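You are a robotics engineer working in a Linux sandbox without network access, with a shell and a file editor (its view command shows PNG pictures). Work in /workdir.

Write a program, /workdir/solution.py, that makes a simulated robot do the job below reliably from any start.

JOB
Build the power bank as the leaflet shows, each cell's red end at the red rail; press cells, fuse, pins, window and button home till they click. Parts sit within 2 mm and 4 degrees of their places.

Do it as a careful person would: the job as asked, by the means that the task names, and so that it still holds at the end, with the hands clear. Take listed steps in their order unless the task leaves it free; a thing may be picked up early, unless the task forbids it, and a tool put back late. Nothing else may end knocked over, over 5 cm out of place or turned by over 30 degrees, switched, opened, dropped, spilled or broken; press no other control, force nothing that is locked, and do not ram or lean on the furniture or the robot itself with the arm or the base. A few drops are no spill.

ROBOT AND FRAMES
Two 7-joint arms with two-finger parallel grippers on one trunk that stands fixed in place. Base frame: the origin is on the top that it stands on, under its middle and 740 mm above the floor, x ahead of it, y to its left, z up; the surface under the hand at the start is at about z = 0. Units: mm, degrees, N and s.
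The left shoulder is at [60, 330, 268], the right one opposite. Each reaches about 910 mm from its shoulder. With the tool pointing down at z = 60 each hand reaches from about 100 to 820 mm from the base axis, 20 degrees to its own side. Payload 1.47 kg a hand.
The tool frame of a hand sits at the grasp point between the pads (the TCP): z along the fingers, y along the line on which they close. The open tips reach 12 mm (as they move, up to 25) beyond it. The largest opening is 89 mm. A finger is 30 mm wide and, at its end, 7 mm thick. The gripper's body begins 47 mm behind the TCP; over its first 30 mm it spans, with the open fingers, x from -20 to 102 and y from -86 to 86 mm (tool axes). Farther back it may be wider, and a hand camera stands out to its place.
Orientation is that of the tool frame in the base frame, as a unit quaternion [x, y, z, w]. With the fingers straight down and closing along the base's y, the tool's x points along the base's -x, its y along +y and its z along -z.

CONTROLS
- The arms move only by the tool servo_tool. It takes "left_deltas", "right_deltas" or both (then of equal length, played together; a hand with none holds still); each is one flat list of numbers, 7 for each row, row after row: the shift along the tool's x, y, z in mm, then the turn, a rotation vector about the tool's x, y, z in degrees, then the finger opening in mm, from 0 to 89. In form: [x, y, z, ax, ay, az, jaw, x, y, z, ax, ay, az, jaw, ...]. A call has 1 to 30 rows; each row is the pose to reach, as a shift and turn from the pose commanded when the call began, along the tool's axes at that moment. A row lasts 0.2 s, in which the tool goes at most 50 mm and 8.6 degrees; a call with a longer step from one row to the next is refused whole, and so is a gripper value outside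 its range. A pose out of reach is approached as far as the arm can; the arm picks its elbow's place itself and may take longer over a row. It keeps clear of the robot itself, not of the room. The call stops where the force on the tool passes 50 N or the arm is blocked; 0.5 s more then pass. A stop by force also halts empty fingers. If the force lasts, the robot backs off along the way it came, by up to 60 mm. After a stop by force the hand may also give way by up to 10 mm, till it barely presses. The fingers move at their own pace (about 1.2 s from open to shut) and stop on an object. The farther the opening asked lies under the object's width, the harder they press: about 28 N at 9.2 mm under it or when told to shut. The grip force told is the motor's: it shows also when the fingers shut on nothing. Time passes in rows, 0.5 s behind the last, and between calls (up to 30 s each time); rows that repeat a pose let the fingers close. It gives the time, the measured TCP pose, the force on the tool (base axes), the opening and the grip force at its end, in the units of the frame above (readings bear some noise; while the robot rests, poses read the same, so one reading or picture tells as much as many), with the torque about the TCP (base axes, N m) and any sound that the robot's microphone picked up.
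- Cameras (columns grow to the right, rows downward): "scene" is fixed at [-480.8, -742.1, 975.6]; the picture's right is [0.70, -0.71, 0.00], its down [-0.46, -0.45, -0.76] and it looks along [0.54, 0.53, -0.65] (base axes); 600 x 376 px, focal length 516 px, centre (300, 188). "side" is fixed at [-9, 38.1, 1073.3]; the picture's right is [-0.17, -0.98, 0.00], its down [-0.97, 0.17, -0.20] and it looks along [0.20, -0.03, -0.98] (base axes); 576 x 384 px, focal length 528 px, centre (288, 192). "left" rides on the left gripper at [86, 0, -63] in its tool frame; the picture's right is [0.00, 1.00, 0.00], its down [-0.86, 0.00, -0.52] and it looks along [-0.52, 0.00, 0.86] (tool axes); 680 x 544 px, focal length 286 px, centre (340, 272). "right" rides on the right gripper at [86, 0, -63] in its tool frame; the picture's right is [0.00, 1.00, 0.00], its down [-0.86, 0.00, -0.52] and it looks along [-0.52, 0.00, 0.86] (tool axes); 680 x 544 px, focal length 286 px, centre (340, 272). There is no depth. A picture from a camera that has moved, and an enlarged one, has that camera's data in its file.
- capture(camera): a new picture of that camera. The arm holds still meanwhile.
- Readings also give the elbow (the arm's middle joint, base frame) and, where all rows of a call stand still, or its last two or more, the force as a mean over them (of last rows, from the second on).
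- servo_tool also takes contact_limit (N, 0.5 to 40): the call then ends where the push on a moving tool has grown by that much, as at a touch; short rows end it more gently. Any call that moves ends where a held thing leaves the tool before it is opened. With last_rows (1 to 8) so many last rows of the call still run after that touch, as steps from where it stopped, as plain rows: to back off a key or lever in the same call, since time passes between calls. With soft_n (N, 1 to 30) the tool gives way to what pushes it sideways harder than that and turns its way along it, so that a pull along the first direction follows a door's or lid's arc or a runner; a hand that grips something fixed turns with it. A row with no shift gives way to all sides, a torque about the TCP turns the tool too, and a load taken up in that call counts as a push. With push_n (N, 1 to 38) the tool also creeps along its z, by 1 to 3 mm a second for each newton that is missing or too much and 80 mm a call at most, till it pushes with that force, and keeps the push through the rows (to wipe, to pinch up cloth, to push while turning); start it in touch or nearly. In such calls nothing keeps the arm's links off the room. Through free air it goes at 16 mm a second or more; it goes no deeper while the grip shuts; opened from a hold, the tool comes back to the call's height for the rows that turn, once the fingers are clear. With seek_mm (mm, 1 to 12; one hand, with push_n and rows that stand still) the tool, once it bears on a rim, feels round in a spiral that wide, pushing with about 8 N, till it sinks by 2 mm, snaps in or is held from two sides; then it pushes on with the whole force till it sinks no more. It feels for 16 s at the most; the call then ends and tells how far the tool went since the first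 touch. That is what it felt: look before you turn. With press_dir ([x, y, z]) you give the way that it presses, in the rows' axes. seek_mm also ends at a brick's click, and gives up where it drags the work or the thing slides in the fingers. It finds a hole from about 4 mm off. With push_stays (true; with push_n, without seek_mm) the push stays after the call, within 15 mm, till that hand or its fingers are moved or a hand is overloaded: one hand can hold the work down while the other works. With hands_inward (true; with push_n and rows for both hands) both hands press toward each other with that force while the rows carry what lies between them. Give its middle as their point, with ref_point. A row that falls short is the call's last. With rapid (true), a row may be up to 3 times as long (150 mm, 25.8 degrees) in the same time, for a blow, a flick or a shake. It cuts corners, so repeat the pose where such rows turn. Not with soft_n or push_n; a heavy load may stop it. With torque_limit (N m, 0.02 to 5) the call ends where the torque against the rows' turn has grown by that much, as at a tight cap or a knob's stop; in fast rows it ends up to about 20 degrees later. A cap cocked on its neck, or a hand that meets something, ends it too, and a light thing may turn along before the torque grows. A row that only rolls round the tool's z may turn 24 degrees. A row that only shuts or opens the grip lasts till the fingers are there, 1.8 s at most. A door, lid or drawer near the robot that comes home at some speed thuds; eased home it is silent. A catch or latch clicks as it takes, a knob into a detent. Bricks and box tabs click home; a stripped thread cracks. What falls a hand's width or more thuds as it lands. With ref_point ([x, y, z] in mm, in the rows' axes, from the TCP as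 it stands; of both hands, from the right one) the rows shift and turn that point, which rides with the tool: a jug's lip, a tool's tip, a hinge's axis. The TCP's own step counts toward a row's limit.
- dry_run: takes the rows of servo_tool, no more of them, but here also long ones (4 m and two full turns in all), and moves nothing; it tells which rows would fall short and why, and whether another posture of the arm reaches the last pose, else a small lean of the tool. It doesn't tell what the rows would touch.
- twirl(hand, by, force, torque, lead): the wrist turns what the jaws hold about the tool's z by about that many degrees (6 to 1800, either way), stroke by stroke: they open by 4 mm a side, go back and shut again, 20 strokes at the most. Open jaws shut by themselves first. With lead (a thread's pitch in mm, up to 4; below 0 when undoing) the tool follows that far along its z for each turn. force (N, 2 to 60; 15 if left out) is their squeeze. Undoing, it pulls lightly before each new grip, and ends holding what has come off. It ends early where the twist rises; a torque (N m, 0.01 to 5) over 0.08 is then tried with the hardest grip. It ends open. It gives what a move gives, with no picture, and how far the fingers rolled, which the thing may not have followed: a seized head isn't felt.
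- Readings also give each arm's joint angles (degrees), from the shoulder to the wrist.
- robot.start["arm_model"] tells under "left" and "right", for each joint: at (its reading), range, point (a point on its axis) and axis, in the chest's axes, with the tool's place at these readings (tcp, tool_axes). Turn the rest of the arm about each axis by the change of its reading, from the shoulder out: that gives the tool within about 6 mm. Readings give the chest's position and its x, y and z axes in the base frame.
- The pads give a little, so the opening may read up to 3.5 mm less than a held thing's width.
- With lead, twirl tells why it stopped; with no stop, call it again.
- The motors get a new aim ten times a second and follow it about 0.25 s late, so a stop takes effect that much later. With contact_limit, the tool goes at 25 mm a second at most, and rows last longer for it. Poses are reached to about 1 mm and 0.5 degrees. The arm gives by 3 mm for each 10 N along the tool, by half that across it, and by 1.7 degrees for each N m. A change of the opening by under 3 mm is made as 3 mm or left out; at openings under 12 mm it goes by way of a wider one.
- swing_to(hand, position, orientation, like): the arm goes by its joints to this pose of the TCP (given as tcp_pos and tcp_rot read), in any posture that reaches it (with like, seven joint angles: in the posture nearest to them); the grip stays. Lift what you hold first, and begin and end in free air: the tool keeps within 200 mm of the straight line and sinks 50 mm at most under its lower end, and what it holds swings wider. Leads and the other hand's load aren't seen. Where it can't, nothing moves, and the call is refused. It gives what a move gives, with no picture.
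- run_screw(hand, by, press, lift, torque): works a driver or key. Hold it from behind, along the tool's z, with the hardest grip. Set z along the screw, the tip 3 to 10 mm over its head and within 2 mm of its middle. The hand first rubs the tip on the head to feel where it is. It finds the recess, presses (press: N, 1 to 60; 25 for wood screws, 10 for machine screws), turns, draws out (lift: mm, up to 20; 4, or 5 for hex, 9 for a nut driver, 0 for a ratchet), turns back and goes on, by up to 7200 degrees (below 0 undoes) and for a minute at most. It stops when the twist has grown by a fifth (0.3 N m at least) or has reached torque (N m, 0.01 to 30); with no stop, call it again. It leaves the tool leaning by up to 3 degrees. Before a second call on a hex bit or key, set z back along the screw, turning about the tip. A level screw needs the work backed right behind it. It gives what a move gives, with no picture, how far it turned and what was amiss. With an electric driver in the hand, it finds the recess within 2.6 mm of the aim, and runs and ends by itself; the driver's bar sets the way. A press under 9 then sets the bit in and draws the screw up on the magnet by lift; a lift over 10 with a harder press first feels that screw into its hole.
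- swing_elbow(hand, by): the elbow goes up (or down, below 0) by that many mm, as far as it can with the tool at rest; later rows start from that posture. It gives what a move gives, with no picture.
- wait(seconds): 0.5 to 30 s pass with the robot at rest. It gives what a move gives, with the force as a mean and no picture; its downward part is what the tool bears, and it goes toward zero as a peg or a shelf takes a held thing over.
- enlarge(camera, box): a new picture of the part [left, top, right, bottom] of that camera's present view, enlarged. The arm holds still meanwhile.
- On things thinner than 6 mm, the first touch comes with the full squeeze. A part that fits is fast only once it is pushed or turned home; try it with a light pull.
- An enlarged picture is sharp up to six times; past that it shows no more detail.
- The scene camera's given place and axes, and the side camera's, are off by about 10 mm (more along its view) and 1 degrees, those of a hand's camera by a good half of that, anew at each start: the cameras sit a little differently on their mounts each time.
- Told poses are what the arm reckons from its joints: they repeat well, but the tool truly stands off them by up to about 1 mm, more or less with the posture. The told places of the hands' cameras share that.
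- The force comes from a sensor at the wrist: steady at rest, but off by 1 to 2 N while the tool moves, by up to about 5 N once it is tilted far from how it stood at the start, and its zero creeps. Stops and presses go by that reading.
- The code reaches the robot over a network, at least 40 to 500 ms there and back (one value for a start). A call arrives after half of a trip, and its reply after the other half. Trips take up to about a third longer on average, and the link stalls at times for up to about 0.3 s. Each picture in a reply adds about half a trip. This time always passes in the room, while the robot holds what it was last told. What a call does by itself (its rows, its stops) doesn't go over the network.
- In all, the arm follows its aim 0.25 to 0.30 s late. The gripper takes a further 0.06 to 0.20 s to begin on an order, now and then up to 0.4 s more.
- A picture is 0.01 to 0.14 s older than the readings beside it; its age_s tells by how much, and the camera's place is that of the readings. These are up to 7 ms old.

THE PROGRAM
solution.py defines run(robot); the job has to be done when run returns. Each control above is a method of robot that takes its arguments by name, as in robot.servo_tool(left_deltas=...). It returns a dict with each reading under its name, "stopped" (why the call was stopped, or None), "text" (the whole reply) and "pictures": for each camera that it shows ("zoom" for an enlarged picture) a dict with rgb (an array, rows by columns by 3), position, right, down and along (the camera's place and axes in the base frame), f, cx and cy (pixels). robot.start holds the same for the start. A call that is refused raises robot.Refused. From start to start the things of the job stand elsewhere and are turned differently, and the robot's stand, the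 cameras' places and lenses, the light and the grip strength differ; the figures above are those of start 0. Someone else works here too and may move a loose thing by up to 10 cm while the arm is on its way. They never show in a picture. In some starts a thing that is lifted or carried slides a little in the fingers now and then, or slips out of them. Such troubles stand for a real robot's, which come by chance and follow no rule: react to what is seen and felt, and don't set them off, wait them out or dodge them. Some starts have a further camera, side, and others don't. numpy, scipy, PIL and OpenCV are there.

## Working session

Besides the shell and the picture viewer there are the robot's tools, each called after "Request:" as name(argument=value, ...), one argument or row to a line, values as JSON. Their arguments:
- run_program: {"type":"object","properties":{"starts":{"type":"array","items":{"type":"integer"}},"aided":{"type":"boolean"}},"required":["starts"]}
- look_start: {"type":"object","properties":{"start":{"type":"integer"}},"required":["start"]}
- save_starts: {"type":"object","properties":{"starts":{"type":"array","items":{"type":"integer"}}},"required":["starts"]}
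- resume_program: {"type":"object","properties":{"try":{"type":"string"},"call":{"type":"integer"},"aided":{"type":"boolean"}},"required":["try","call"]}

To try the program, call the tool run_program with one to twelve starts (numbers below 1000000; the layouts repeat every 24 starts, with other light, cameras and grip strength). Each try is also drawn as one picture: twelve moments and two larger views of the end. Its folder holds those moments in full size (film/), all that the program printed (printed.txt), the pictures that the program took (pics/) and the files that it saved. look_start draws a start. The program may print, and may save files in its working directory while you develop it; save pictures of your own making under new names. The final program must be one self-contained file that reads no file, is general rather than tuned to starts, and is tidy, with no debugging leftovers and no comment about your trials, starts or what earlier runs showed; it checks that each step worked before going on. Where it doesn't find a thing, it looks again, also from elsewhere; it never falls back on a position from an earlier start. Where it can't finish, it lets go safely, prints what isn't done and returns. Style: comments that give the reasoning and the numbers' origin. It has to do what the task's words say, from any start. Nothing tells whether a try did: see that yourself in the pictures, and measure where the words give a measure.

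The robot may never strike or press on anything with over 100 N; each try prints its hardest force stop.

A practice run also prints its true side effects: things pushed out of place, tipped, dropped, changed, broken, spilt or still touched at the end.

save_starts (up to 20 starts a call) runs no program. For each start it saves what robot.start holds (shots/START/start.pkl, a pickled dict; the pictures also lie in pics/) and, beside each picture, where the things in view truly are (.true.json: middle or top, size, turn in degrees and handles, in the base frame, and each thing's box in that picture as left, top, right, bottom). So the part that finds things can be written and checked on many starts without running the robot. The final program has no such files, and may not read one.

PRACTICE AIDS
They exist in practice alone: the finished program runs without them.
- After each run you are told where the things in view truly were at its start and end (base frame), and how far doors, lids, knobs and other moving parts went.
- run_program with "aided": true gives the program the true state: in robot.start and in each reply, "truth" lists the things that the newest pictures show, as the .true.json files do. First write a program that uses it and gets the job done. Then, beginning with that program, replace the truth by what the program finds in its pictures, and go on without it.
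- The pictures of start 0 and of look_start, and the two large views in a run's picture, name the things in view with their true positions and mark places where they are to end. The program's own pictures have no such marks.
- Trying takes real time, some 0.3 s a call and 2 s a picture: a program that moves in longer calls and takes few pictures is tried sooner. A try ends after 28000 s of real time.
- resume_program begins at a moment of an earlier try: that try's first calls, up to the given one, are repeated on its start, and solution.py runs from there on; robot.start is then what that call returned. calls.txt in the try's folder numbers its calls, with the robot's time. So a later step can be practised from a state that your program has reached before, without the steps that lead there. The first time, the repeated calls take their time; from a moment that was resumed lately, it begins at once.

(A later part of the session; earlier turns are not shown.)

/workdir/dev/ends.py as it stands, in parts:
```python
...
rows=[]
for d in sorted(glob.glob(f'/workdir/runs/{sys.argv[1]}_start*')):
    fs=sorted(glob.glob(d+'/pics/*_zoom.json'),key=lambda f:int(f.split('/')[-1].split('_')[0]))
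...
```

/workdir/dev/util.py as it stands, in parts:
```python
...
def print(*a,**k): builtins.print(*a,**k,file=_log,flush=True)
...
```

View /tmp/a.png

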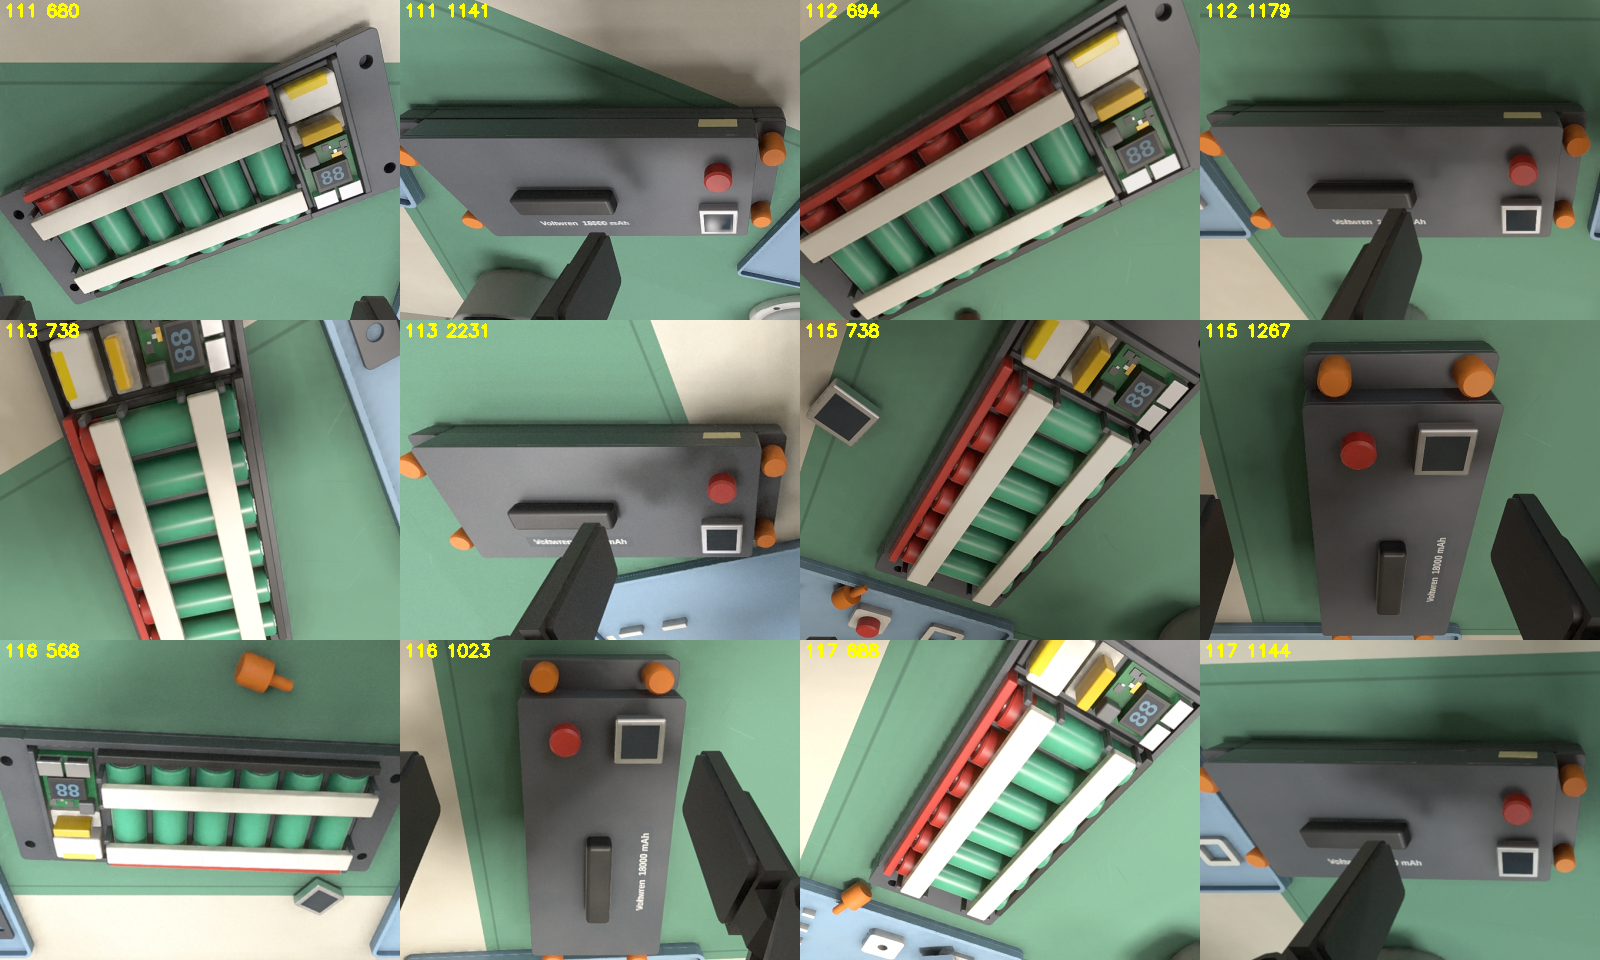

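```bash
cd /workdir && cat > dev/zm.py <<'EOF'
# zm.py folder call,call,call [cols] : montage of a final try's pictures, by call number
import sys,glob,cv2,numpy as np
d=f'/workdir/runs/{sys.argv[1]}'
calls=[int(l.split()[0]) for l in open(d+'/calls.txt') if 'enlarge' in l]
pics=sorted(glob.glob(d+'/pics/*_zoom.png'),key=lambda f:int(f.split('/')[-1].split('_')[0]))
assert len(calls)==len(pics),(len(calls),len(pics))
m=dict(zip(calls,pics)); ns=[int(n) for n in sys.argv[2].split(',')]
cols=int(sys.argv[3]) if len(sys.argv)>3 else 4
w=1500//cols; h=w*4//5; W=np.zeros((-(-len(ns)//cols)*h,cols*w,3),np.uint8)
for k,n in enumerate(ns):
    im=cv2.resize(cv2.imread(m[n]),(w,h),interpolation=cv2.INTER_AREA); im=np.clip(255*(im/255.)**0.75,0,255).astype(np.uint8)
    cv2.putText(im,str(n),(3,16),0,.55,(0,255,255),2); W[k//cols*h:k//cols*h+h,k%cols*w:k%cols*w+w]=im
cv2.imwrite('/tmp/a.png',W)
EOF
python3 dev/zm.py 049_start113 690,692,697,708,711,719,728,738,747,755,763,772,816,818,823,841,843,848,865,871 5
```

```text
(no output)
```

View /tmp/a.png

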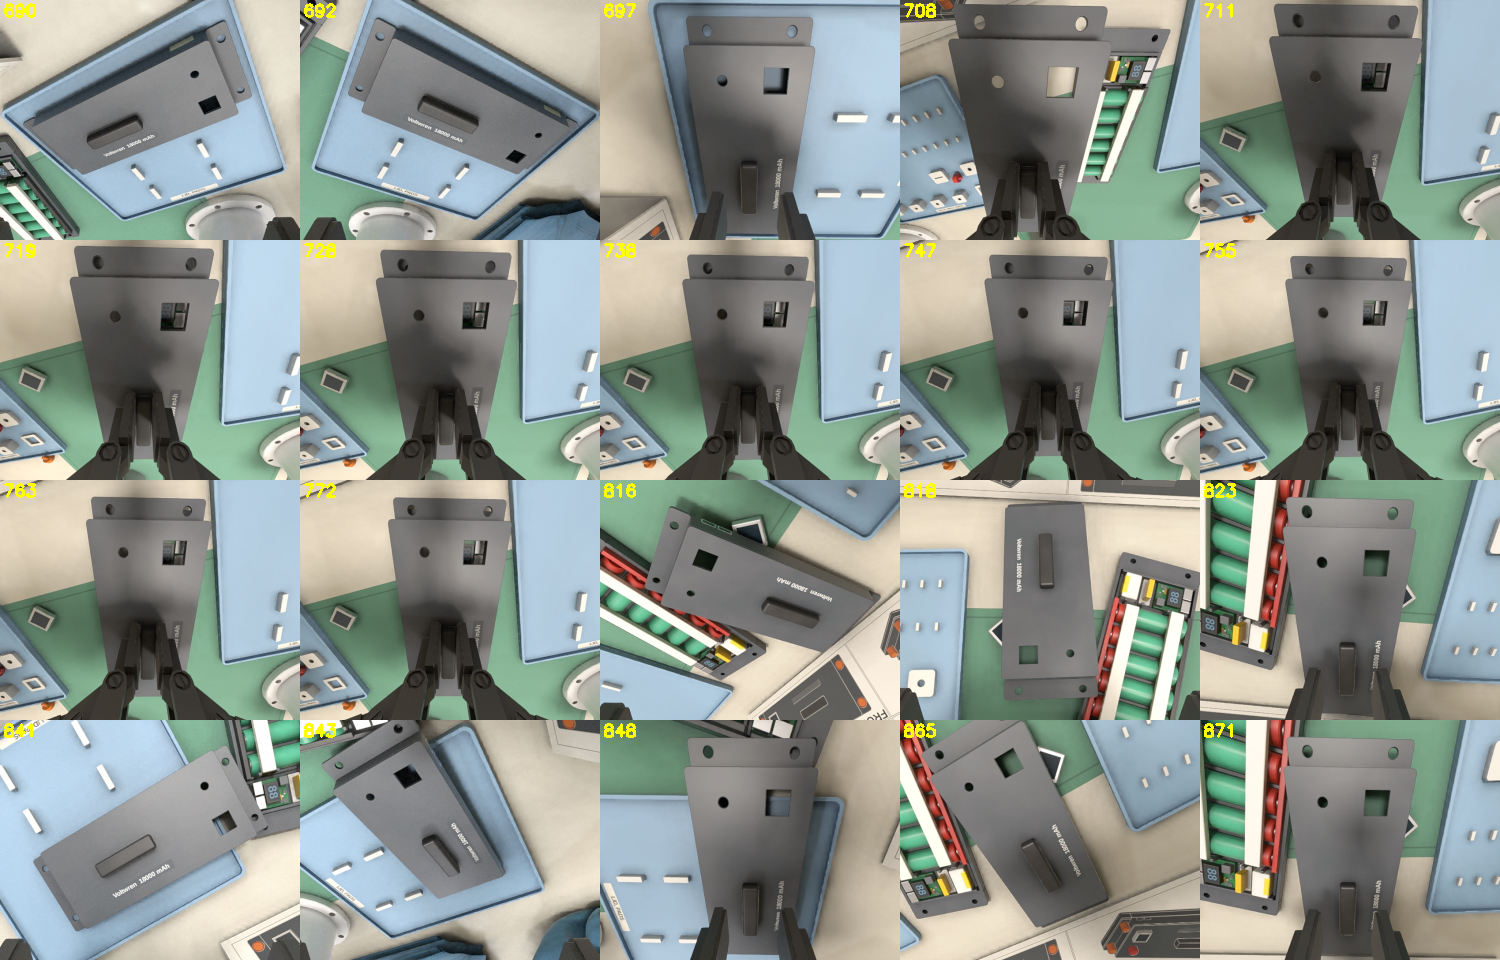

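```bash
cd /workdir && python3 dev/zm.py 049_start113 884,903,922,1226,1245,1280,1282,1289,1397,1416,1422,1430,1433,1492,1542,1544,1625,1640,1642,1644,1646,1674,1676,1680,1688,1691,1697,1699,1701,1721 6; grep -n "def covered" -A8 solution.py; grep -n "def over_case" -A5 solution.py; grep -n "^FITTINGS" -B8 -A16 solution.py; grep -n "^NUDGES\|^RESTS\|^LID\b\|^LID =" -A3 solution.py
```

```text
1443:    def covered(self):
1444-        """Whether the lid, though not fitted, has fallen on the case or may have."""
1445-        lid = self.lid
1446-        if lid.local is None:
1447-            return lid.last is not None and self.over_case(lid.last, 60)
1448-        return lid in self.things and self.over_case(apply(lid.T, lid.skin), -3)
1449-
1450-    def level_at(self, point):
1451-        """The height of the table or the tray's floor under this point."""
1438:    def over_case(self, points, margin=0.0):
1439-        """Whether any of these points is over the case."""
1440-        half = np.add((104, 41), margin)
1441-        return self.case.local is not None and (np.abs(apply(inv(self.case.T), points)[..., :2]) < half).all(axis=-1).any()
1442-
1443-    def covered(self):
1618-# A grip is the box between the two pads in the part's frame, the axis along which they close, and a cost.
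1619-Grip = namedtuple('Grip', 'x y z axis cost')
1620-# homes: where the part goes in the case. The heights count from there: at entry it first meets the case, under sunk it
1621-# is surely on its way in, and from drop it may be let go. force: how hard it is pushed while it is held.
1622-# top: the height of the face on which it is pressed till it clicks; None if it is only laid in.
1623-# The lengths follow from the shapes. A part that is only laid in needs no more than a touch. The others are pushed as
1624-# hard as a grip of 28 N can pass on, and what that leaves undone the finger tips do afterwards.
1625-Fitting = namedtuple('Fitting', 'grips homes entry sunk drop force top')
1626:FITTINGS = {
1627-    'case': Fitting([Grip((-20, 20), (-41, 41), (0, 12), 1, 0)], [], 0, 0, 0, 0, None),
1628-    'board': Fitting([Grip((-12, 12), (-16, 16), (3, 14.5), 1, 0), Grip((-13, 13), (-15, 15), (0, 8.5), 0, 0)],
1629-                     [shift(67.9, -16.85, 3)], 11, 5.2, 3.5, 3, None),
1630-    'torch': Fitting([Grip((-9, 9), (-8, 7.6), (2, 14.5), 1, 0), Grip((-13, 13), (-7, 6), (0.5, 14.5), 0, 2)],
1631-                     [shift(67.9, 24.9, 3)], 11, 5.2, 3.5, 3, None),
1632-    'fuse': Fitting([Grip((-9, 9), (-2.6, 2.6), (0, 12.1), 1, 0), Grip((-9.4, 9.4), (-2.6, 2.6), (0, 12.1), 0, 0)],
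1633-                    [shift(68, 8, 11)], 6.5, 4.5, 3, 15, 12.15),
1634-    'cell': Fitting([Grip((-8.5, 8.5), (-4, 4), (-32.5, 32.5), 2, 0), Grip((0, 0), (-9, 9), (-14, 14), 1, 0)],
1635-                    [frame(EX, EY, (x, 0, 12)) for x in BAYS], 15, 11, 13, 0, 9),
1636-    'pad': Fitting([Grip((-14, 14), (-6, 6), (0, 5), 1, 0)], [shift(-16.55, 20 * a, 21) for a in SIDES], 4, 2.5, 1.5, 0, None),
1637-    'lid': Fitting([Grip((-30, 7), (-6.5, 6.5), (18, 27), 1, 0)], [shift(0, 0, 12)], 13, 1.5, 0, 4, None),
1638-    'pin': Fitting([Grip((0, 0), (-6.8, 6.8), (0, 12.5), 1, 0), Grip((0, 0), (-2.5, 2.5), (-11.5, 0), 1, 2),
1639-                    Grip((-2, 2), (-1, 1), (-12, 13.05), 2, 8)], [shift(x, y, 15.5) for x, y in CORNERS], 12, 7, 4, 11, 13.05),
1640-    'window': Fitting([Grip((-11, 11), (-11.9, 11.9), (0, 6), 1, 0), Grip((-11.9, 11.9), (-11, 11), (0, 6), 0, 0)],
1641-                      [shift(68, -17.8, 30)], 3, 2, 0, 19, 6.3),
1642-    'button': Fitting([Grip((0, 0), (-7.4, 7.4), (0, 7.5), 1, 0), Grip((0, 0), (-2.95, 2.95), (-5, 0), 1, 2),
1067:LID = ([box((-87.9, 87.9), (-41, 41), (0, 18), 'grey', bevel=0.5, corner=3),
1068-        box((-47.6, 7.6), (-6.5, 6.5), (17, 27.3), 'edge', bevel=0.8, corner=1.5),
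1069-        mark((60, 75.9), (-25.75, -9.8), 18, 'edge', 2), hole(3.2, (67.9, 18.05), 18, weight=2)]
1070-       + [box((84 * a, 104 * a), (-41, 41), (0, 3.5), 'grey', bevel=0.3, corner=3) for a in SIDES]
--
1925:NUDGES = [(0, 0), (0, 0), (0.7, 0), (-0.7, 0), (0, 0.7), (0, -0.7), (1.2, 0), (-1.2, 0)]     # mm beside a home, for one try after another
1926-# The sides that a part may turn up when it is put down, if not just its top; from the slanted ones it keels over.
1927:RESTS = {'pin': [(1, 0, 0), (-1, 0, 0), (1.2, 0, 1), (-1.2, 0, 1)], 'button': [(1, 0, 0), (-1, 0, 0), (1.2, 0, 1), (-1.2, 0, 1)],
1928-         'cell': [(1, 0, 0), (-1, 0, 0)], 'fuse': [(0, 1, 0), (0, -1, 0), (0, 1.2, 1), (0, -1.2, 1)]}
1929-
1930-# A grasp on a lying part, the tool's pose for it, and its pose at the part's home if it goes straight there.
```

View /tmp/a.png

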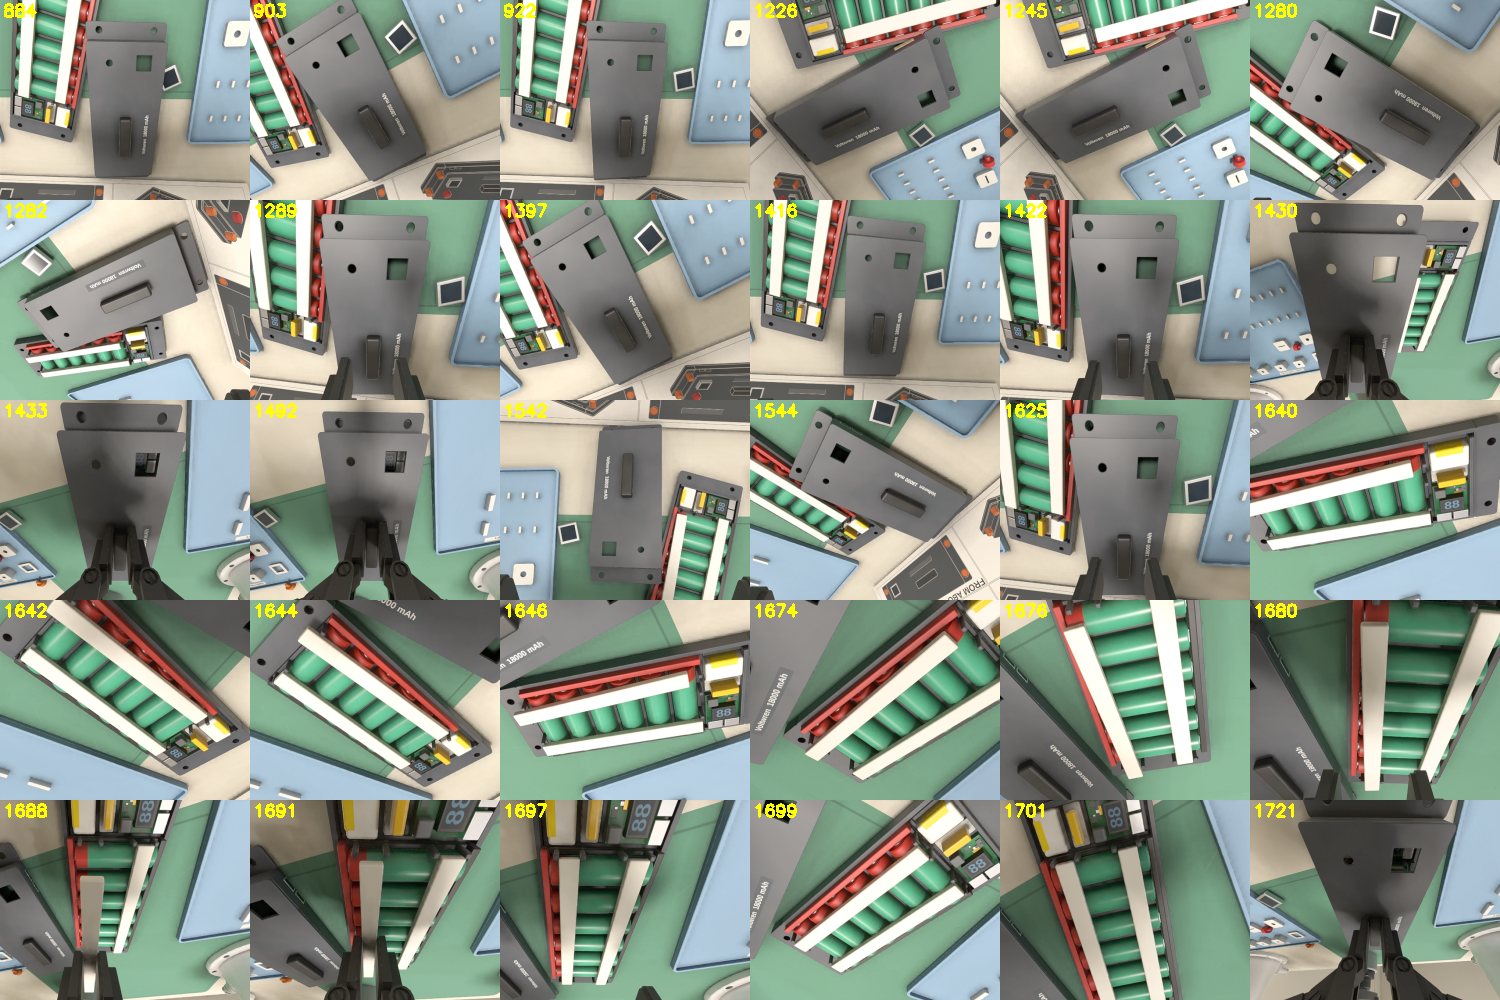

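```bash
cd /workdir && grep enlarge runs/049_start113/calls.txt | awk '$1>660 && $1<700 {printf "%s ", $1}'; python3 dev/zm.py 049_start113 697,708,711,719,728,818 3; sed -n 1036,1123p solution.py
```

```text
664 672 675 681 683 685 690 692 697 # The things' shapes in mm, measured in close pictures. Each frame is the case's once the part is at its place: x towards
# the fuse holder, y towards the red rail, z up.
SIDES = (-1, 1)
BAYS = -72.05 + 22.2 * np.arange(6)                                 # the cells' axes
CORNERS = [(96.5 * a, 28.0 * b) for a in SIDES for b in SIDES]      # the pins' holes


def mark(x, y, z, colour, weight=1.0):
    """A patch or an opening in a level face."""
    return box(x, y, (z, z + 0.04), colour, weight=weight)


def hole(radius, at, z, colour='edge', weight=1.0):
    """A round opening in a level face."""
    return rod(radius, (z, z + 0.04), colour, at=at, weight=weight)


# Floor, red and black rail, fuse holder, the pockets' walls, shell, ribs, posts, and the + and - signs.
CASE = ([box((-86, 86), (-41, 41), (0, 3)), box((-84.6, 51.5), (33.2, 37.6), (3, 18), 'red', bevel=0.5),
         box((-84.6, 51.5), (-37.6, -33.2), (3, 18), bevel=0.5), box((81.4, 84.6), (-36, 36), (3, 14), bevel=0.5),
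         box((52, 54.2), (-35.5, 35.8), (3, 9)), box((55, 81), (2.7, 13.3), (3, 10.9)),
         box((55, 81), (2.7, 13.3), (10.9, 11), 'white', corner=1), mark((60.5, 75.5), (7.07, 8.93), 11, 'edge')]
        + [box((54.2, 81.4), y, (3, 9)) for y in ((-35.5, -33.5), (-0.2, 1.8), (13.9, 15.9), (33.8, 35.8))]
        + [box((86 * a, 104 * a), (-41, 41), (0, 12), 'grey', bevel=0.3, corner=3) for a in SIDES]
        + [box((-86, 86), (38 * a, 41 * a), (0, 12), 'grey', bevel=0.3, weight=0.3) for a in SIDES]
        + [hole(2.87, at, 12, 'black') for at in CORNERS]
        + [box((x - 1.5, x + 1.5), (-33.2, 33.2), (3, 12), bevel=0.4) for x in np.r_[BAYS - 11.1, BAYS[-1] + 11.1]]
        + [box((x - 1.4, x + 1.4), (y - 1.4, y + 1.4), (12, 25)) for x in (-83.15, 50.05) for y in (-27.9, -12.1, 12.1, 27.9)]
        + [mark((x - a, x + a), (y - b, y + b), 3, 'white') for x in BAYS
           for y, a, b in ((21.85, 5.93, 1.33), (21.85, 1.33, 5.93), (-18.5, 3.28, 1.55))])
# Shell, handle, the openings for window and button, and the ears for the pins.
LID = ([box((-87.9, 87.9), (-41, 41), (0, 18), 'grey', bevel=0.5, corner=3),
        box((-47.6, 7.6), (-6.5, 6.5), (17, 27.3), 'edge', bevel=0.8, corner=1.5),
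        mark((60, 75.9), (-25.75, -9.8), 18, 'edge', 2), hole(3.2, (67.9, 18.05), 18, weight=2)]
       + [box((84 * a, 104 * a), (-41, 41), (0, 3.5), 'grey', bevel=0.3, corner=3) for a in SIDES]
       + [hole(3.3, at, 3.5) for at in CORNERS])
BOARD = ([box((-13, 13), (-16, 16), (0, 8.9), 'pcb', bevel=0.3), box((-9, 9), (-8, 6), (8, 15), 'black', bevel=0.2),
          box((-12, -4), (8, 15.8), (8, 15.1), 'grey', bevel=0.7)]
         + [box((0.75 * a, 12.2 * a), (-15.9, -8.1), (8, 15), 'metal', bevel=0.15) for a in SIDES])
TORCH = [box((-12.85, 12.85), (-8, 7.1), (0, 15.1), 'edge', bevel=0.8),
         box((-9.4, 9.4), (3.5, 7.55), (3.35, 15.15), 'yellow', bevel=0.4, weight=2),                      # the lens, and its inner rim
         Solid([(9 * a, y, z - d) for a in SIDES for y, z in ((3, 15.15), (6, 13)) for d in (0, 0.04)], 'yellow', 2)]
FUSE = ([box((-9.4, 9.4), (-2.6, 2.6), (0, 12.15), 'yellow', bevel=0.55)]
        + [box((2.1 * a, 7.1 * a), (-0.3, 0.3), (-6.35, 0.5), 'edge', weight=1.5) for a in SIDES])
CELL = [rod(9, (-32.2, 22.2), 'green', (0.7, 0)), rod(9, (22.2, 32.2), 'red', (0, 0.7), weight=1.5)]
PAD = [box((-67, 67), (-6, 6), (0, 4.9)), box((-66.8, 66.8), (-5.8, 5.8), (4.9, 5), 'white', longest=30)]  # its flanks lie in the shade
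PIN = [rod(6.8, (0, 13.05), 'orange', (0, 1.3)), rod(2.5, (-12, 1), 'orange', (1, 0), weight=1.5)]
WINDOW = [box((-11.9, 11.9), (-11.9, 11.9), (0, 6.3), 'metal', bevel=0.7), mark((-8.9, 8.9), (-8.9, 8.9), 6.5, 'glass', 2),
          box((-7.4, 7.4), (-7.4, 7.4), (-3, 0.5), 'edge', bevel=0.4, weight=2)]
BUTTON = [rod(7.4, (0, 7.9), 'red', (0, 1)), rod(2.95, (-5, 1), 'red', (1.1, 0), weight=1.5), hole(6.4, (0, 0), 7.9, weight=0.5)]


def tray(a, b):
    """A tray with these half sides: its floor is 4 mm high, its rim 9."""
    return ([box((-a, a), (-b, b), (0, 4), corner=6)]
            + [box((s * (a - 3), s * a), (5 - b, b - 5), (0, 9), 'edge', weight=0.3) for s in SIDES]
            + [box((5 - a, a - 5), (s * (b - 3), s * b), (0, 9), 'edge', weight=0.3) for s in SIDES])


def stand(x, y, a, b, top):
    """A white stand on a tray; only its top is bright enough to go by."""
    sides = (x - a, x + a), (y - b, y + b)
    return [box(*sides, (4, top - 0.1)), box(*sides, (top - 0.1, top), 'white', corner=min(a, b) / 4)]


PARTS_TRAY = sum([stand(-71.5, -45 + 45 * k, 10, 10, 16) for k in range(4)]
                 + [stand(-71.5, -90, 13, 13, 9), stand(-19.5, -90, 12, 12, 9), stand(-19.5, -35, 12, 12, 12)]
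                 + [stand(55.5 + 22 * a, -89 + 36 * k + 9 * b, 4, 1.5, 9) for k in range(6) for a in SIDES for b in SIDES], tray(115, 125))
LID_TRAY = sum([stand(x, 40 * a, 12, 3, 11) for x in (-75, -30) for a in SIDES], tray(113, 112))
ARM_FEET = [([rod(66, (0, 14)), rod(52, (0, 90))], shift(*foot)) for foot in FEET] + [([rod(60, (0, 90))], np.eye(4))]    # and the mast's
WALL = [([box((0, 600), (SIDE_WALL_Y - 16, 600), (0, 600))], np.eye(4))]           # with the margin that the arms keep


def slope(z, front, depth, colour=None):
    """A piece of the leaflet, which is 420 mm wide and leans back from its foot at x = 0."""
    return Solid([(front + LEAFLET_LEAN * h + d, y, h) for h in z for d in (0, depth) for y in (-210, 210)], colour)


LEAFLET_FOOT = [slope((0, 60), 0, 1, 'white'), slope((50, 90), -2, 1)]           # the second hides the first one's upper edge
LEAFLET = [slope((0, 160), -3, 30)]                                  # its place is known to about 3 mm


def tongue(half, y, z, corner):
    """A black plate whose two corners at the far end are rounded."""
    rim = [(half - corner + corner * np.cos(a), z[1] - corner + corner * np.sin(a)) for a in np.linspace(0, np.pi / 2, 4)]
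    return Solid(np.array([(s * x, v, w) for x, w in [*rim, (half, z[0])] for s in SIDES for v in y]), 'black')
```

View /tmp/a.png

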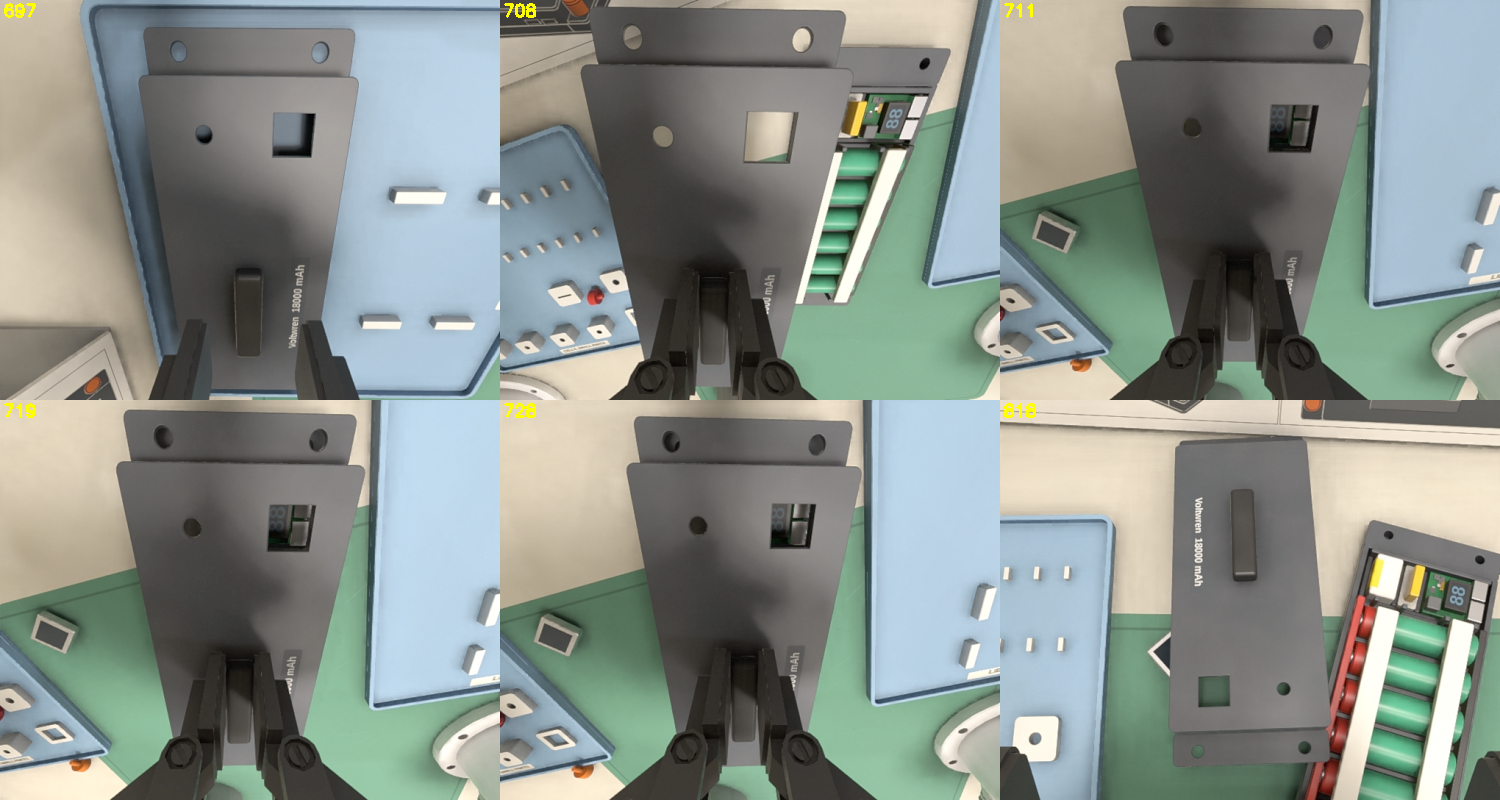

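```bash
cd /workdir && grep -il "lid" runs/*/printed.txt | wc -l; grep -H "as the lid\|at the lid\|with the lid\|the lid" runs/*/printed.txt | cut -c1-150; cat dev/mk.py; cat dev/mkfinal.py | head -60; grep -n "#DEV" dev/job.py | cut -c1-220
```

```text
20
runs/047_start104/printed.txt:Looking again, as the fingers met something at the lid.
runs/049_start113/printed.txt:Looking again, as the lid does not go in.
runs/049_start113/printed.txt:Looking again, as the lid is not where it was.
runs/049_start113/printed.txt:Looking again, as the lid does not go in.
# mk.py [stop] [checkpoint file]
import sys,re,pickle
out=''
for f in 'kin vis arm shapes eye find grip job util drive'.split():
    out+=re.sub(r'#IMPORTS.*?#END\n','',open(f'/workdir/dev/{f}.py').read(),flags=re.S)+'\n\n'
if len(sys.argv)>1: out=out.replace('STOP = 99','STOP = '+sys.argv[1])
if len(sys.argv)>2:
    ck=pickle.load(open(sys.argv[2],'rb')); print('resume at call',ck['calls'],'step',ck['k'])
    import numpy as np
    for p in ck['start']['pictures'].values(): p['rgb']=np.zeros((544,680,0),np.uint8)
    out=out.replace('RESUME = None','RESUME = '+repr(pickle.dumps(ck)))
import os
out=out.replace('DROPS = 0.0','DROPS = '+os.environ.get('DROPS','0.0'))
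out=out.replace('TIMES = 1','TIMES = '+os.environ.get('TIMES','1'))
out=out.replace('ALARM = 2600','ALARM = '+os.environ.get('ALARM','2600'))
out=out.replace('HARD = 0','HARD = '+os.environ.get('HARD','0'))
open('/workdir/solution.py','w').write(out)
# mkfinal.py [out] : the final, self-contained program
import re,sys,ast
HEAD=open('/workdir/dev/head.txt').read()
SECTIONS={'kin':'Poses and kinematics','vis':'Shapes, and fitting them to pictures','arm':'Moving the arms','shapes':"The things' shapes",
          'eye':"The hands' cameras",'find':'Finding things','grip':'Grasps','job':'The job'}
out=HEAD
for f,title in SECTIONS.items():
    s=re.sub(r'#IMPORTS.*?#END\n','',open(f'/workdir/dev/{f}.py').read(),flags=re.S)
    s=''.join(l for l in s.splitlines(True) if '#DEV' not in l)
    if f=='kin':
        k=s.index('EX, EY, EZ'); out+=s[:k].rstrip()+'\n'; s=s[k:]
    s=re.sub(r'^from scipy.spatial import ConvexHull\n','',s,flags=re.M).strip('\n')
    gap='\n\n\n' if s.startswith(('class','def')) else '\n\n'
    out+='\n\n'+f'# ==== {title} '.ljust(120,'=')+gap+s+'\n'
out=re.sub(r'\n\n\n(    [^\n])',r'\n\n\1',out)
ast.parse(out)
open(sys.argv[1] if len(sys.argv)>1 else '/workdir/solution.py','w').write(out)
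136:        print('plan', [(round(float(c), 1), p.hand.name, round(float(p.width), 1), len(r)) for c, p, r in options[:5]], 'picks', len(plans), {h.name: len(e) for h, e in self.homeward.items()})  #DEV
148:    def note(self, what, hand):  #DEV
149:        brief(self.rig.reply, hand.name, f'{what} #{self.rig.calls}')  #DEV
156:        self.note('closed', hand)  #DEV
170:        self.note('let go', hand)  #DEV
176:        self.note(f'approach {(inv(T) @ hand.T)[:3, 3]}', hand)  #DEV
184:        print('hover', part.name, round(merit, 2), offset_of(T, part.T) * (1, 1, 1, 57, 57, 57), 'lean', np.degrees(np.arccos(min(1, -hand.T[2, 2]))).round(), pic.name[:4])  #DEV
191:        TAG[0] = 'pick_' + part.name  #DEV
193:        print('grasp', hand.name, width, local[:3, 3], local[:3, 2], 'ROUGH' * rough, 'foot', foot_room(tool[None], opening(width)))  #DEV
263:        TAG[0] = 'drag_' + part.name  #DEV
274:        print('drag', part.name, hand.name, 'top' if rests else 'push', round(options[0][0]), before, (end - tool)[:3, 3], tool[:3, 2], tool[:3, 0], 'foot', foot_room(np.array([tool, end]), 0))  #DEV
288:        self.note('dragged', hand)  #DEV
304:        told_truth(self, part, TAG[0])  #DEV
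310:        print('hold', part.name, round(merit, 2), (offset_of(inv(tool) @ T, part.local) * (1, 1, 1, 57, 57, 57))[::2 if 0 else 1][[0, 2, 4]], 'or', round(other, 2), (offset_of(inv(tool) @ slid, part.local) * (1, 1, 1
334:        TAG[0] = 'give_' + part.name  #DEV
358:            print('meet', round(share, 2), offset_of(T, part.T) * (1, 1, 1, 57, 57, 57))  #DEV
360:        print('meet part', round(share, 2), offset_of(seen, T) * (1, 1, 1, 57, 57, 57))  #DEV
378:        self.note('given', taker)  #DEV
395:        TAG[0] = 'put_' + part.name  #DEV
412:        print('put down', part.name, len(ways), [(round(float(c)), t[:3, 3].round().tolist()) for c, _, t in sorted(options)[:3]])  #DEV
451:                print('move case', round(cramped(case.T)), round(cramped(goals[k])), (goals[k] - case.T)[:3, 3], round(angle_between(goals[k], case.T)))  #DEV
471:        print('case', 'near' * near, round(merit, 2), (offset_of(T, case.T) * (1, 1, 1, 57, 57, 57))[[0, 1, 2, 5]], pic.name[:4])  #DEV
484:            print('   push', -missing, push)  #DEV
495:            print('   ease', (hand.T - deepest)[:3, 3], (hand.aim - hand.T)[:3, 3], hand.read('force') - idle)  #DEV
503:        TAG[0] = 'set_' + part.name  #DEV
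529:            print('set', part.name, 'nudge', nudge, 'drop', round(drop, 1), 'over', over)  #DEV
564:        print('home', part.name, round(merit, 2), offset_of(inv(self.case.T) @ T, seat) * (1, 1, 1, 57, 57, 57), pics[-1].name[:4])  #DEV
575:        TAG[0] = 'ver_' + part.name  #DEV
619:        TAG[0] = 'audit'  #DEV
640:                print('proceed', step.__name__, round(cost, 1))  #DEV
694:            print('IN SEAT', part.name)  #DEV
738:                print('SLIPPED' if isinstance(failure, Slipped) else 'FAILED', failure, self.rig.calls)  #DEV
739:                if isinstance(failure, ValueError): print(__import__('traceback').format_exc())  #DEV
```

```bash
cd /workdir && cat dev/util.py dev/drive.py | head -150; ls runs/046*/ | head -30
```

```text
import pickle,time,builtins,os
np.set_printoptions(precision=2,suppress=True,linewidth=200)
_log=open('log.txt','w')
def print(*a,**k): builtins.print(*a,**k,file=_log,flush=True)
KNOWN=('clock','left_','right_','chest','left joints','right joints')
def brief(r,h,tag=''):
    t=[l for l in r['text'].split('\n') if not l.startswith(KNOWN)]
    print(tag,round(r['clock'],1),h,r[h+'_tcp_pos'],'F',r[h+'_force'],'gap',r[h+'_finger_gap'],r[h+'_finger_force'],t or '')
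_n=[0]; TAG=['']
def keep(hand,shot,pic):
    _n[0]+=1; name=f'p{_n[0]:03d}_{hand.name[0]}_{TAG[0]}'
    d={k:v for k,v in shot.items() if k!='rgb'}; d.update(tool=pic.tool,mount=hand.mount,told=hand.told_mount,gap=hand.gap,oT=hand.other.T,ogap=hand.other.gap,hand=hand.name)
    pickle.dump(d,open(name+'.pkl','wb')); cv2.imwrite(name+'.png',shot['rgb'][...,::-1]); pic.name=name
    if resource.getrusage(0).ru_maxrss>480000: print('MEMORY',resource.getrusage(0).ru_maxrss); os._exit(3)
import resource,signal
ALARM = 2600
signal.alarm(ALARM); cv2.setNumThreads(1)
SWINGS=[]
def told_truth(job,part,tag):
    tr=job.rig.truth
    if not tr: return
    want={'case':'power bank case','lid':'power bank lid','pad':'cell pad','cell':'round cell','pin':'corner pin','torch':'torch module','fuse':'flat fuse','board':'socket board'}.get(part.name)
    c=[t for t in tr if t['name']==want or want is None and part.name in t['name']]
    if not c: return print('truth',tag,part.name,'none',set(t['name'] for t in tr))
    t=min(c,key=lambda t:np.linalg.norm(part.place-t['centre'])); tool=part.hand.T
    print('truth',tag,part.name,'off',tool[:3,:3].T@(t['centre']-part.place),'tilt',t['tilt'],round(np.degrees(np.arccos(np.clip(part.T[2,2],-1,1)))),'yaw',t['yaw'],round(np.degrees(np.arctan2(part.T[1,0],part.T[0,0]))),'g',(-tool[2,:3]).round(1))
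def dump(job,part,pics,place,reach):
    pickle.dump(dict(name=part.name,pics=[p.name for p in pics],place=place,reach=reach,seats=[(p.name,s) for p,s in job.seats.items()],
        things=[(t.name,None if t is part else t.T) for t in job.things],leaflet=job.leaflet),open(f'fall_{pics[0].name[:4]}.pkl','wb'))
RESUME = None
STOP = 99
def checkpoint(job):
    k = len(job.seats)
    hands = {h.name: dict(mount=h.mount, told_mount=h.told_mount, jaw=h.jaw, aim=h.aim, parked=h.parked) for h in job.rig.arms}
    start = {k: v for k, v in job.rig.first.items() if k != 'pictures'}
    start['pictures'] = {h: job.rig.first['pictures'][h] for h in hands}
    pickle.dump(dict(start=start, hands=hands, leaflet=(job.leaflet, job.leaflet_score), k=k, calls=job.rig.calls, seats=[(p.name, s) for p, s in job.seats.items()],
                     things=[(t.name, t.local) for t in job.things]), open(f'ck{k}.pkl', 'wb'))
    pickle.dump(SWINGS, open('swings.pkl', 'wb'))
    print(f'==== {k} {(job.missing() + ["end"])[0]} call {job.rig.calls} clock {job.rig.reply["clock"]:.0f} real {time.time() - T0:.0f} cpu {time.process_time():.0f} rss {resource.getrusage(0).ru_maxrss // 1000}')
T0 = time.time()
class Proxy:
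    def __init__(s, robot, start): s._r, s.start = robot, start
    def __getattr__(s, k): return getattr(s._r, k)
DROPS = 0.0
TIMES = 1
def sabotage(job):
    """practice only: let parts fall over the case, to exercise the recovery"""
    rng = np.random.default_rng(int(abs(job.rig.first['right_tcp_pos'][0]) * 10 + job.rig.first['pictures']['left']['f'] * 100 + len(job.seats)))
    sight, done = job.sight_case, []
    def sight_case(pic, near=False):
        part = next((t for t in job.things if t.hand), None)
        if part and not near and done.count(len(job.seats)) < TIMES:
            done.append(len(job.seats))
            if rng.random() < DROPS:
                hand = part.hand
                size = rng.choice([0.15, 1, 1, 2])
                if part.name == 'lid': hand.line(shift(*(job.case.T[:3, 3] - part.place) * (1, 1, 0)) @ hand.aim)
                T = shift(*rng.normal(0, 8 * size, 2), 4) @ hand.aim @ moved(np.eye(4), np.r_[0, 0, 0, rng.normal(0, (0.12 if part.radius < 25 else 0.04) * size, 3)])
                if TIMES > 1:
                    for _ in range(8):
                        T = shift(*(job.clearings(part)[0] - part.place) * (1, 1, 0) + (0, 0, 5)) @ pose(down(rng.uniform(0, 360), rng.choice([55, 65, 75])), hand.aim[:3, 3])
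                        with contextlib.suppress(NoWay): hand.travel([T]); break
                if TIMES > 1 or hand.glide([T]):
                    print('SABOTAGE', part.name, size, part.place)
                    load, hand.load = hand.load, []
                    jaw = hand.jaw
                    hand.set_jaw(job.width + 10)
                    hand.set_jaw(jaw)
                    hand.load = load
                    hand.set_jaw(jaw)
        return sight(pic, near)
    job.sight_case = sight_case
HARD = 0
def hard(job):
    """practice only: fetch the parts by the arm's foot first"""
    checkpoint(job)
    for part in [t for t in job.things if t.local is not None and t.radius < 40 and (np.linalg.norm(t.place - FEET[0]) < 130 or t.name == 'fuse' and t.place[1] > 70)]:
        print('==== 0', part.name, 'call', job.rig.calls, part.place); job.put_downs = 0
        for _ in range(9):
            try:
                if part.local is None: job.hunt(part, part.last)
                job.inspect(part); job.fetch(part)
                if part.hand: job.put_down(part)
                if job.put_downs: break
            except Failed as f:
                print('FAILED', f, job.rig.calls)
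                if part.hand: part.lose()
                for h in job.rig.arms: h.rise()
        else: print('FAILED for good')
    print('==== 0 end call', job.rig.calls)
def run(robot):
    import traceback
    try:
        if RESUME:
            ck = pickle.loads(RESUME)
            job = Job(Proxy(robot, ck['start']))
            job.rig.first, job.rig.reply, job.rig.calls = ck['start'], robot.start, ck['calls']
            for h in job.rig.arms: h.__dict__.update(ck['hands'][h.name])
            job.leaflet, job.leaflet_score = ck['leaflet']
            for name, s in ck['seats']: job.seat(next(t for t in job.things if t.name == name), s)
            rest = list(job.things)
            for name, T in ck['things']: t = next(t for t in rest if t.name == name); rest.remove(t); t.put(T)
        else:
            job = Job(robot); job.rig.first = robot.start
            job.calibrate(); job.survey()
        sabotage(job)
        if HARD: return hard(job)
        while job.missing() and len(job.seats) < STOP:
            checkpoint(job)
            job.fit_next()
        checkpoint(job)
        job.leave()
    except Exception:
        print(traceback.format_exc()); builtins.print(traceback.format_exc()[-200:])
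calls.txt
ck16.pkl
ck17.pkl
fall_p005.pkl
fall_p015.pkl
fall_p024.pkl
film
film.png
log.txt
p001_l_look_window.pkl
p001_l_look_window.png
p002_l_look_window.pkl
p002_l_look_window.png
p003_l_pick_window.pkl
p003_l_pick_window.png
p004_l_set_window.pkl
p004_l_set_window.png
p005_l_hunt_window.pkl
p005_l_hunt_window.png
p006_l_hunt_window.pkl
p006_l_hunt_window.png
p007_r_sur.pkl
p007_r_sur.png
p008_l_sur.pkl
p008_l_sur.png
p009_l_sur.pkl
p009_l_sur.png
p010_l_sur.pkl
p010_l_sur.png
p011_l_look_window.pkl
```

```bash
cd /workdir && for f in runs/0[2-4]*/log.txt; do n=$(grep -c "^set lid" $f); [ $n -gt 0 ] && echo -n "$(echo $f | cut -d/ -f2 | sed s/_start/:/)=$n "; done; echo; for f in runs/0[2-4]*/log.txt; do n=$(grep -c "^set lid" $f); [ $n -gt 1 ] && { echo $f; grep "^set lid" $f | head -8; }; done | head -60; for d in runs/04[789]*; do python3 - $d <<'EOF'
import sys,glob,json,numpy as np
d=sys.argv[1]
print(d.split('/')[1], sum(1 for l in open(d+'/calls.txt')), end='; ')
EOF
done
```

```text
031:27=1 031:30=1 031:47=1 036:48=1 036:51=1 036:54=1 037:51=4 039:25=1 039:40=1 039:71=1 041:29=1 041:32=1 041:34=1 041:35=1 041:52=1 042:36=1 042:38=2 042:39=1 042:41=1 042:55=1 042:85=1 043:31=1 043:44=1 043:45=1 043:46=1 043:67=1 
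runs/037_start51/log.txt
set lid nudge (0, 0) drop 0.0 over [-1.22 -0.21  9.65]
set lid nudge (0, 0) drop 0.0 over [-1.04  0.6  10.9 ]
set lid nudge (0.7, 0) drop 0.0 over [-0.66  0.72  8.86]
set lid nudge (-0.7, 0) drop 0.0 over [-0.92  0.41 -0.02]
runs/042_start38/log.txt
set lid nudge (0, 0) drop 0.0 over [-0.64  0.04  2.97]
set lid nudge (0, 0) drop 0.0 over [-0.08  0.37  1.4 ]
047_start100 1057; 047_start101 1045; 047_start102 1198; 047_start103 1259; 047_start104 1202; 047_start90 1177; 048_start105 963; 048_start106 1147; 048_start107 1044; 048_start108 1063; 048_start109 1145; 048_start110 1061; 049_start111 1082; 049_start112 1103; 049_start113 2154; 049_start115 1195; 049_start116 963; 049_start117 1080; 
```

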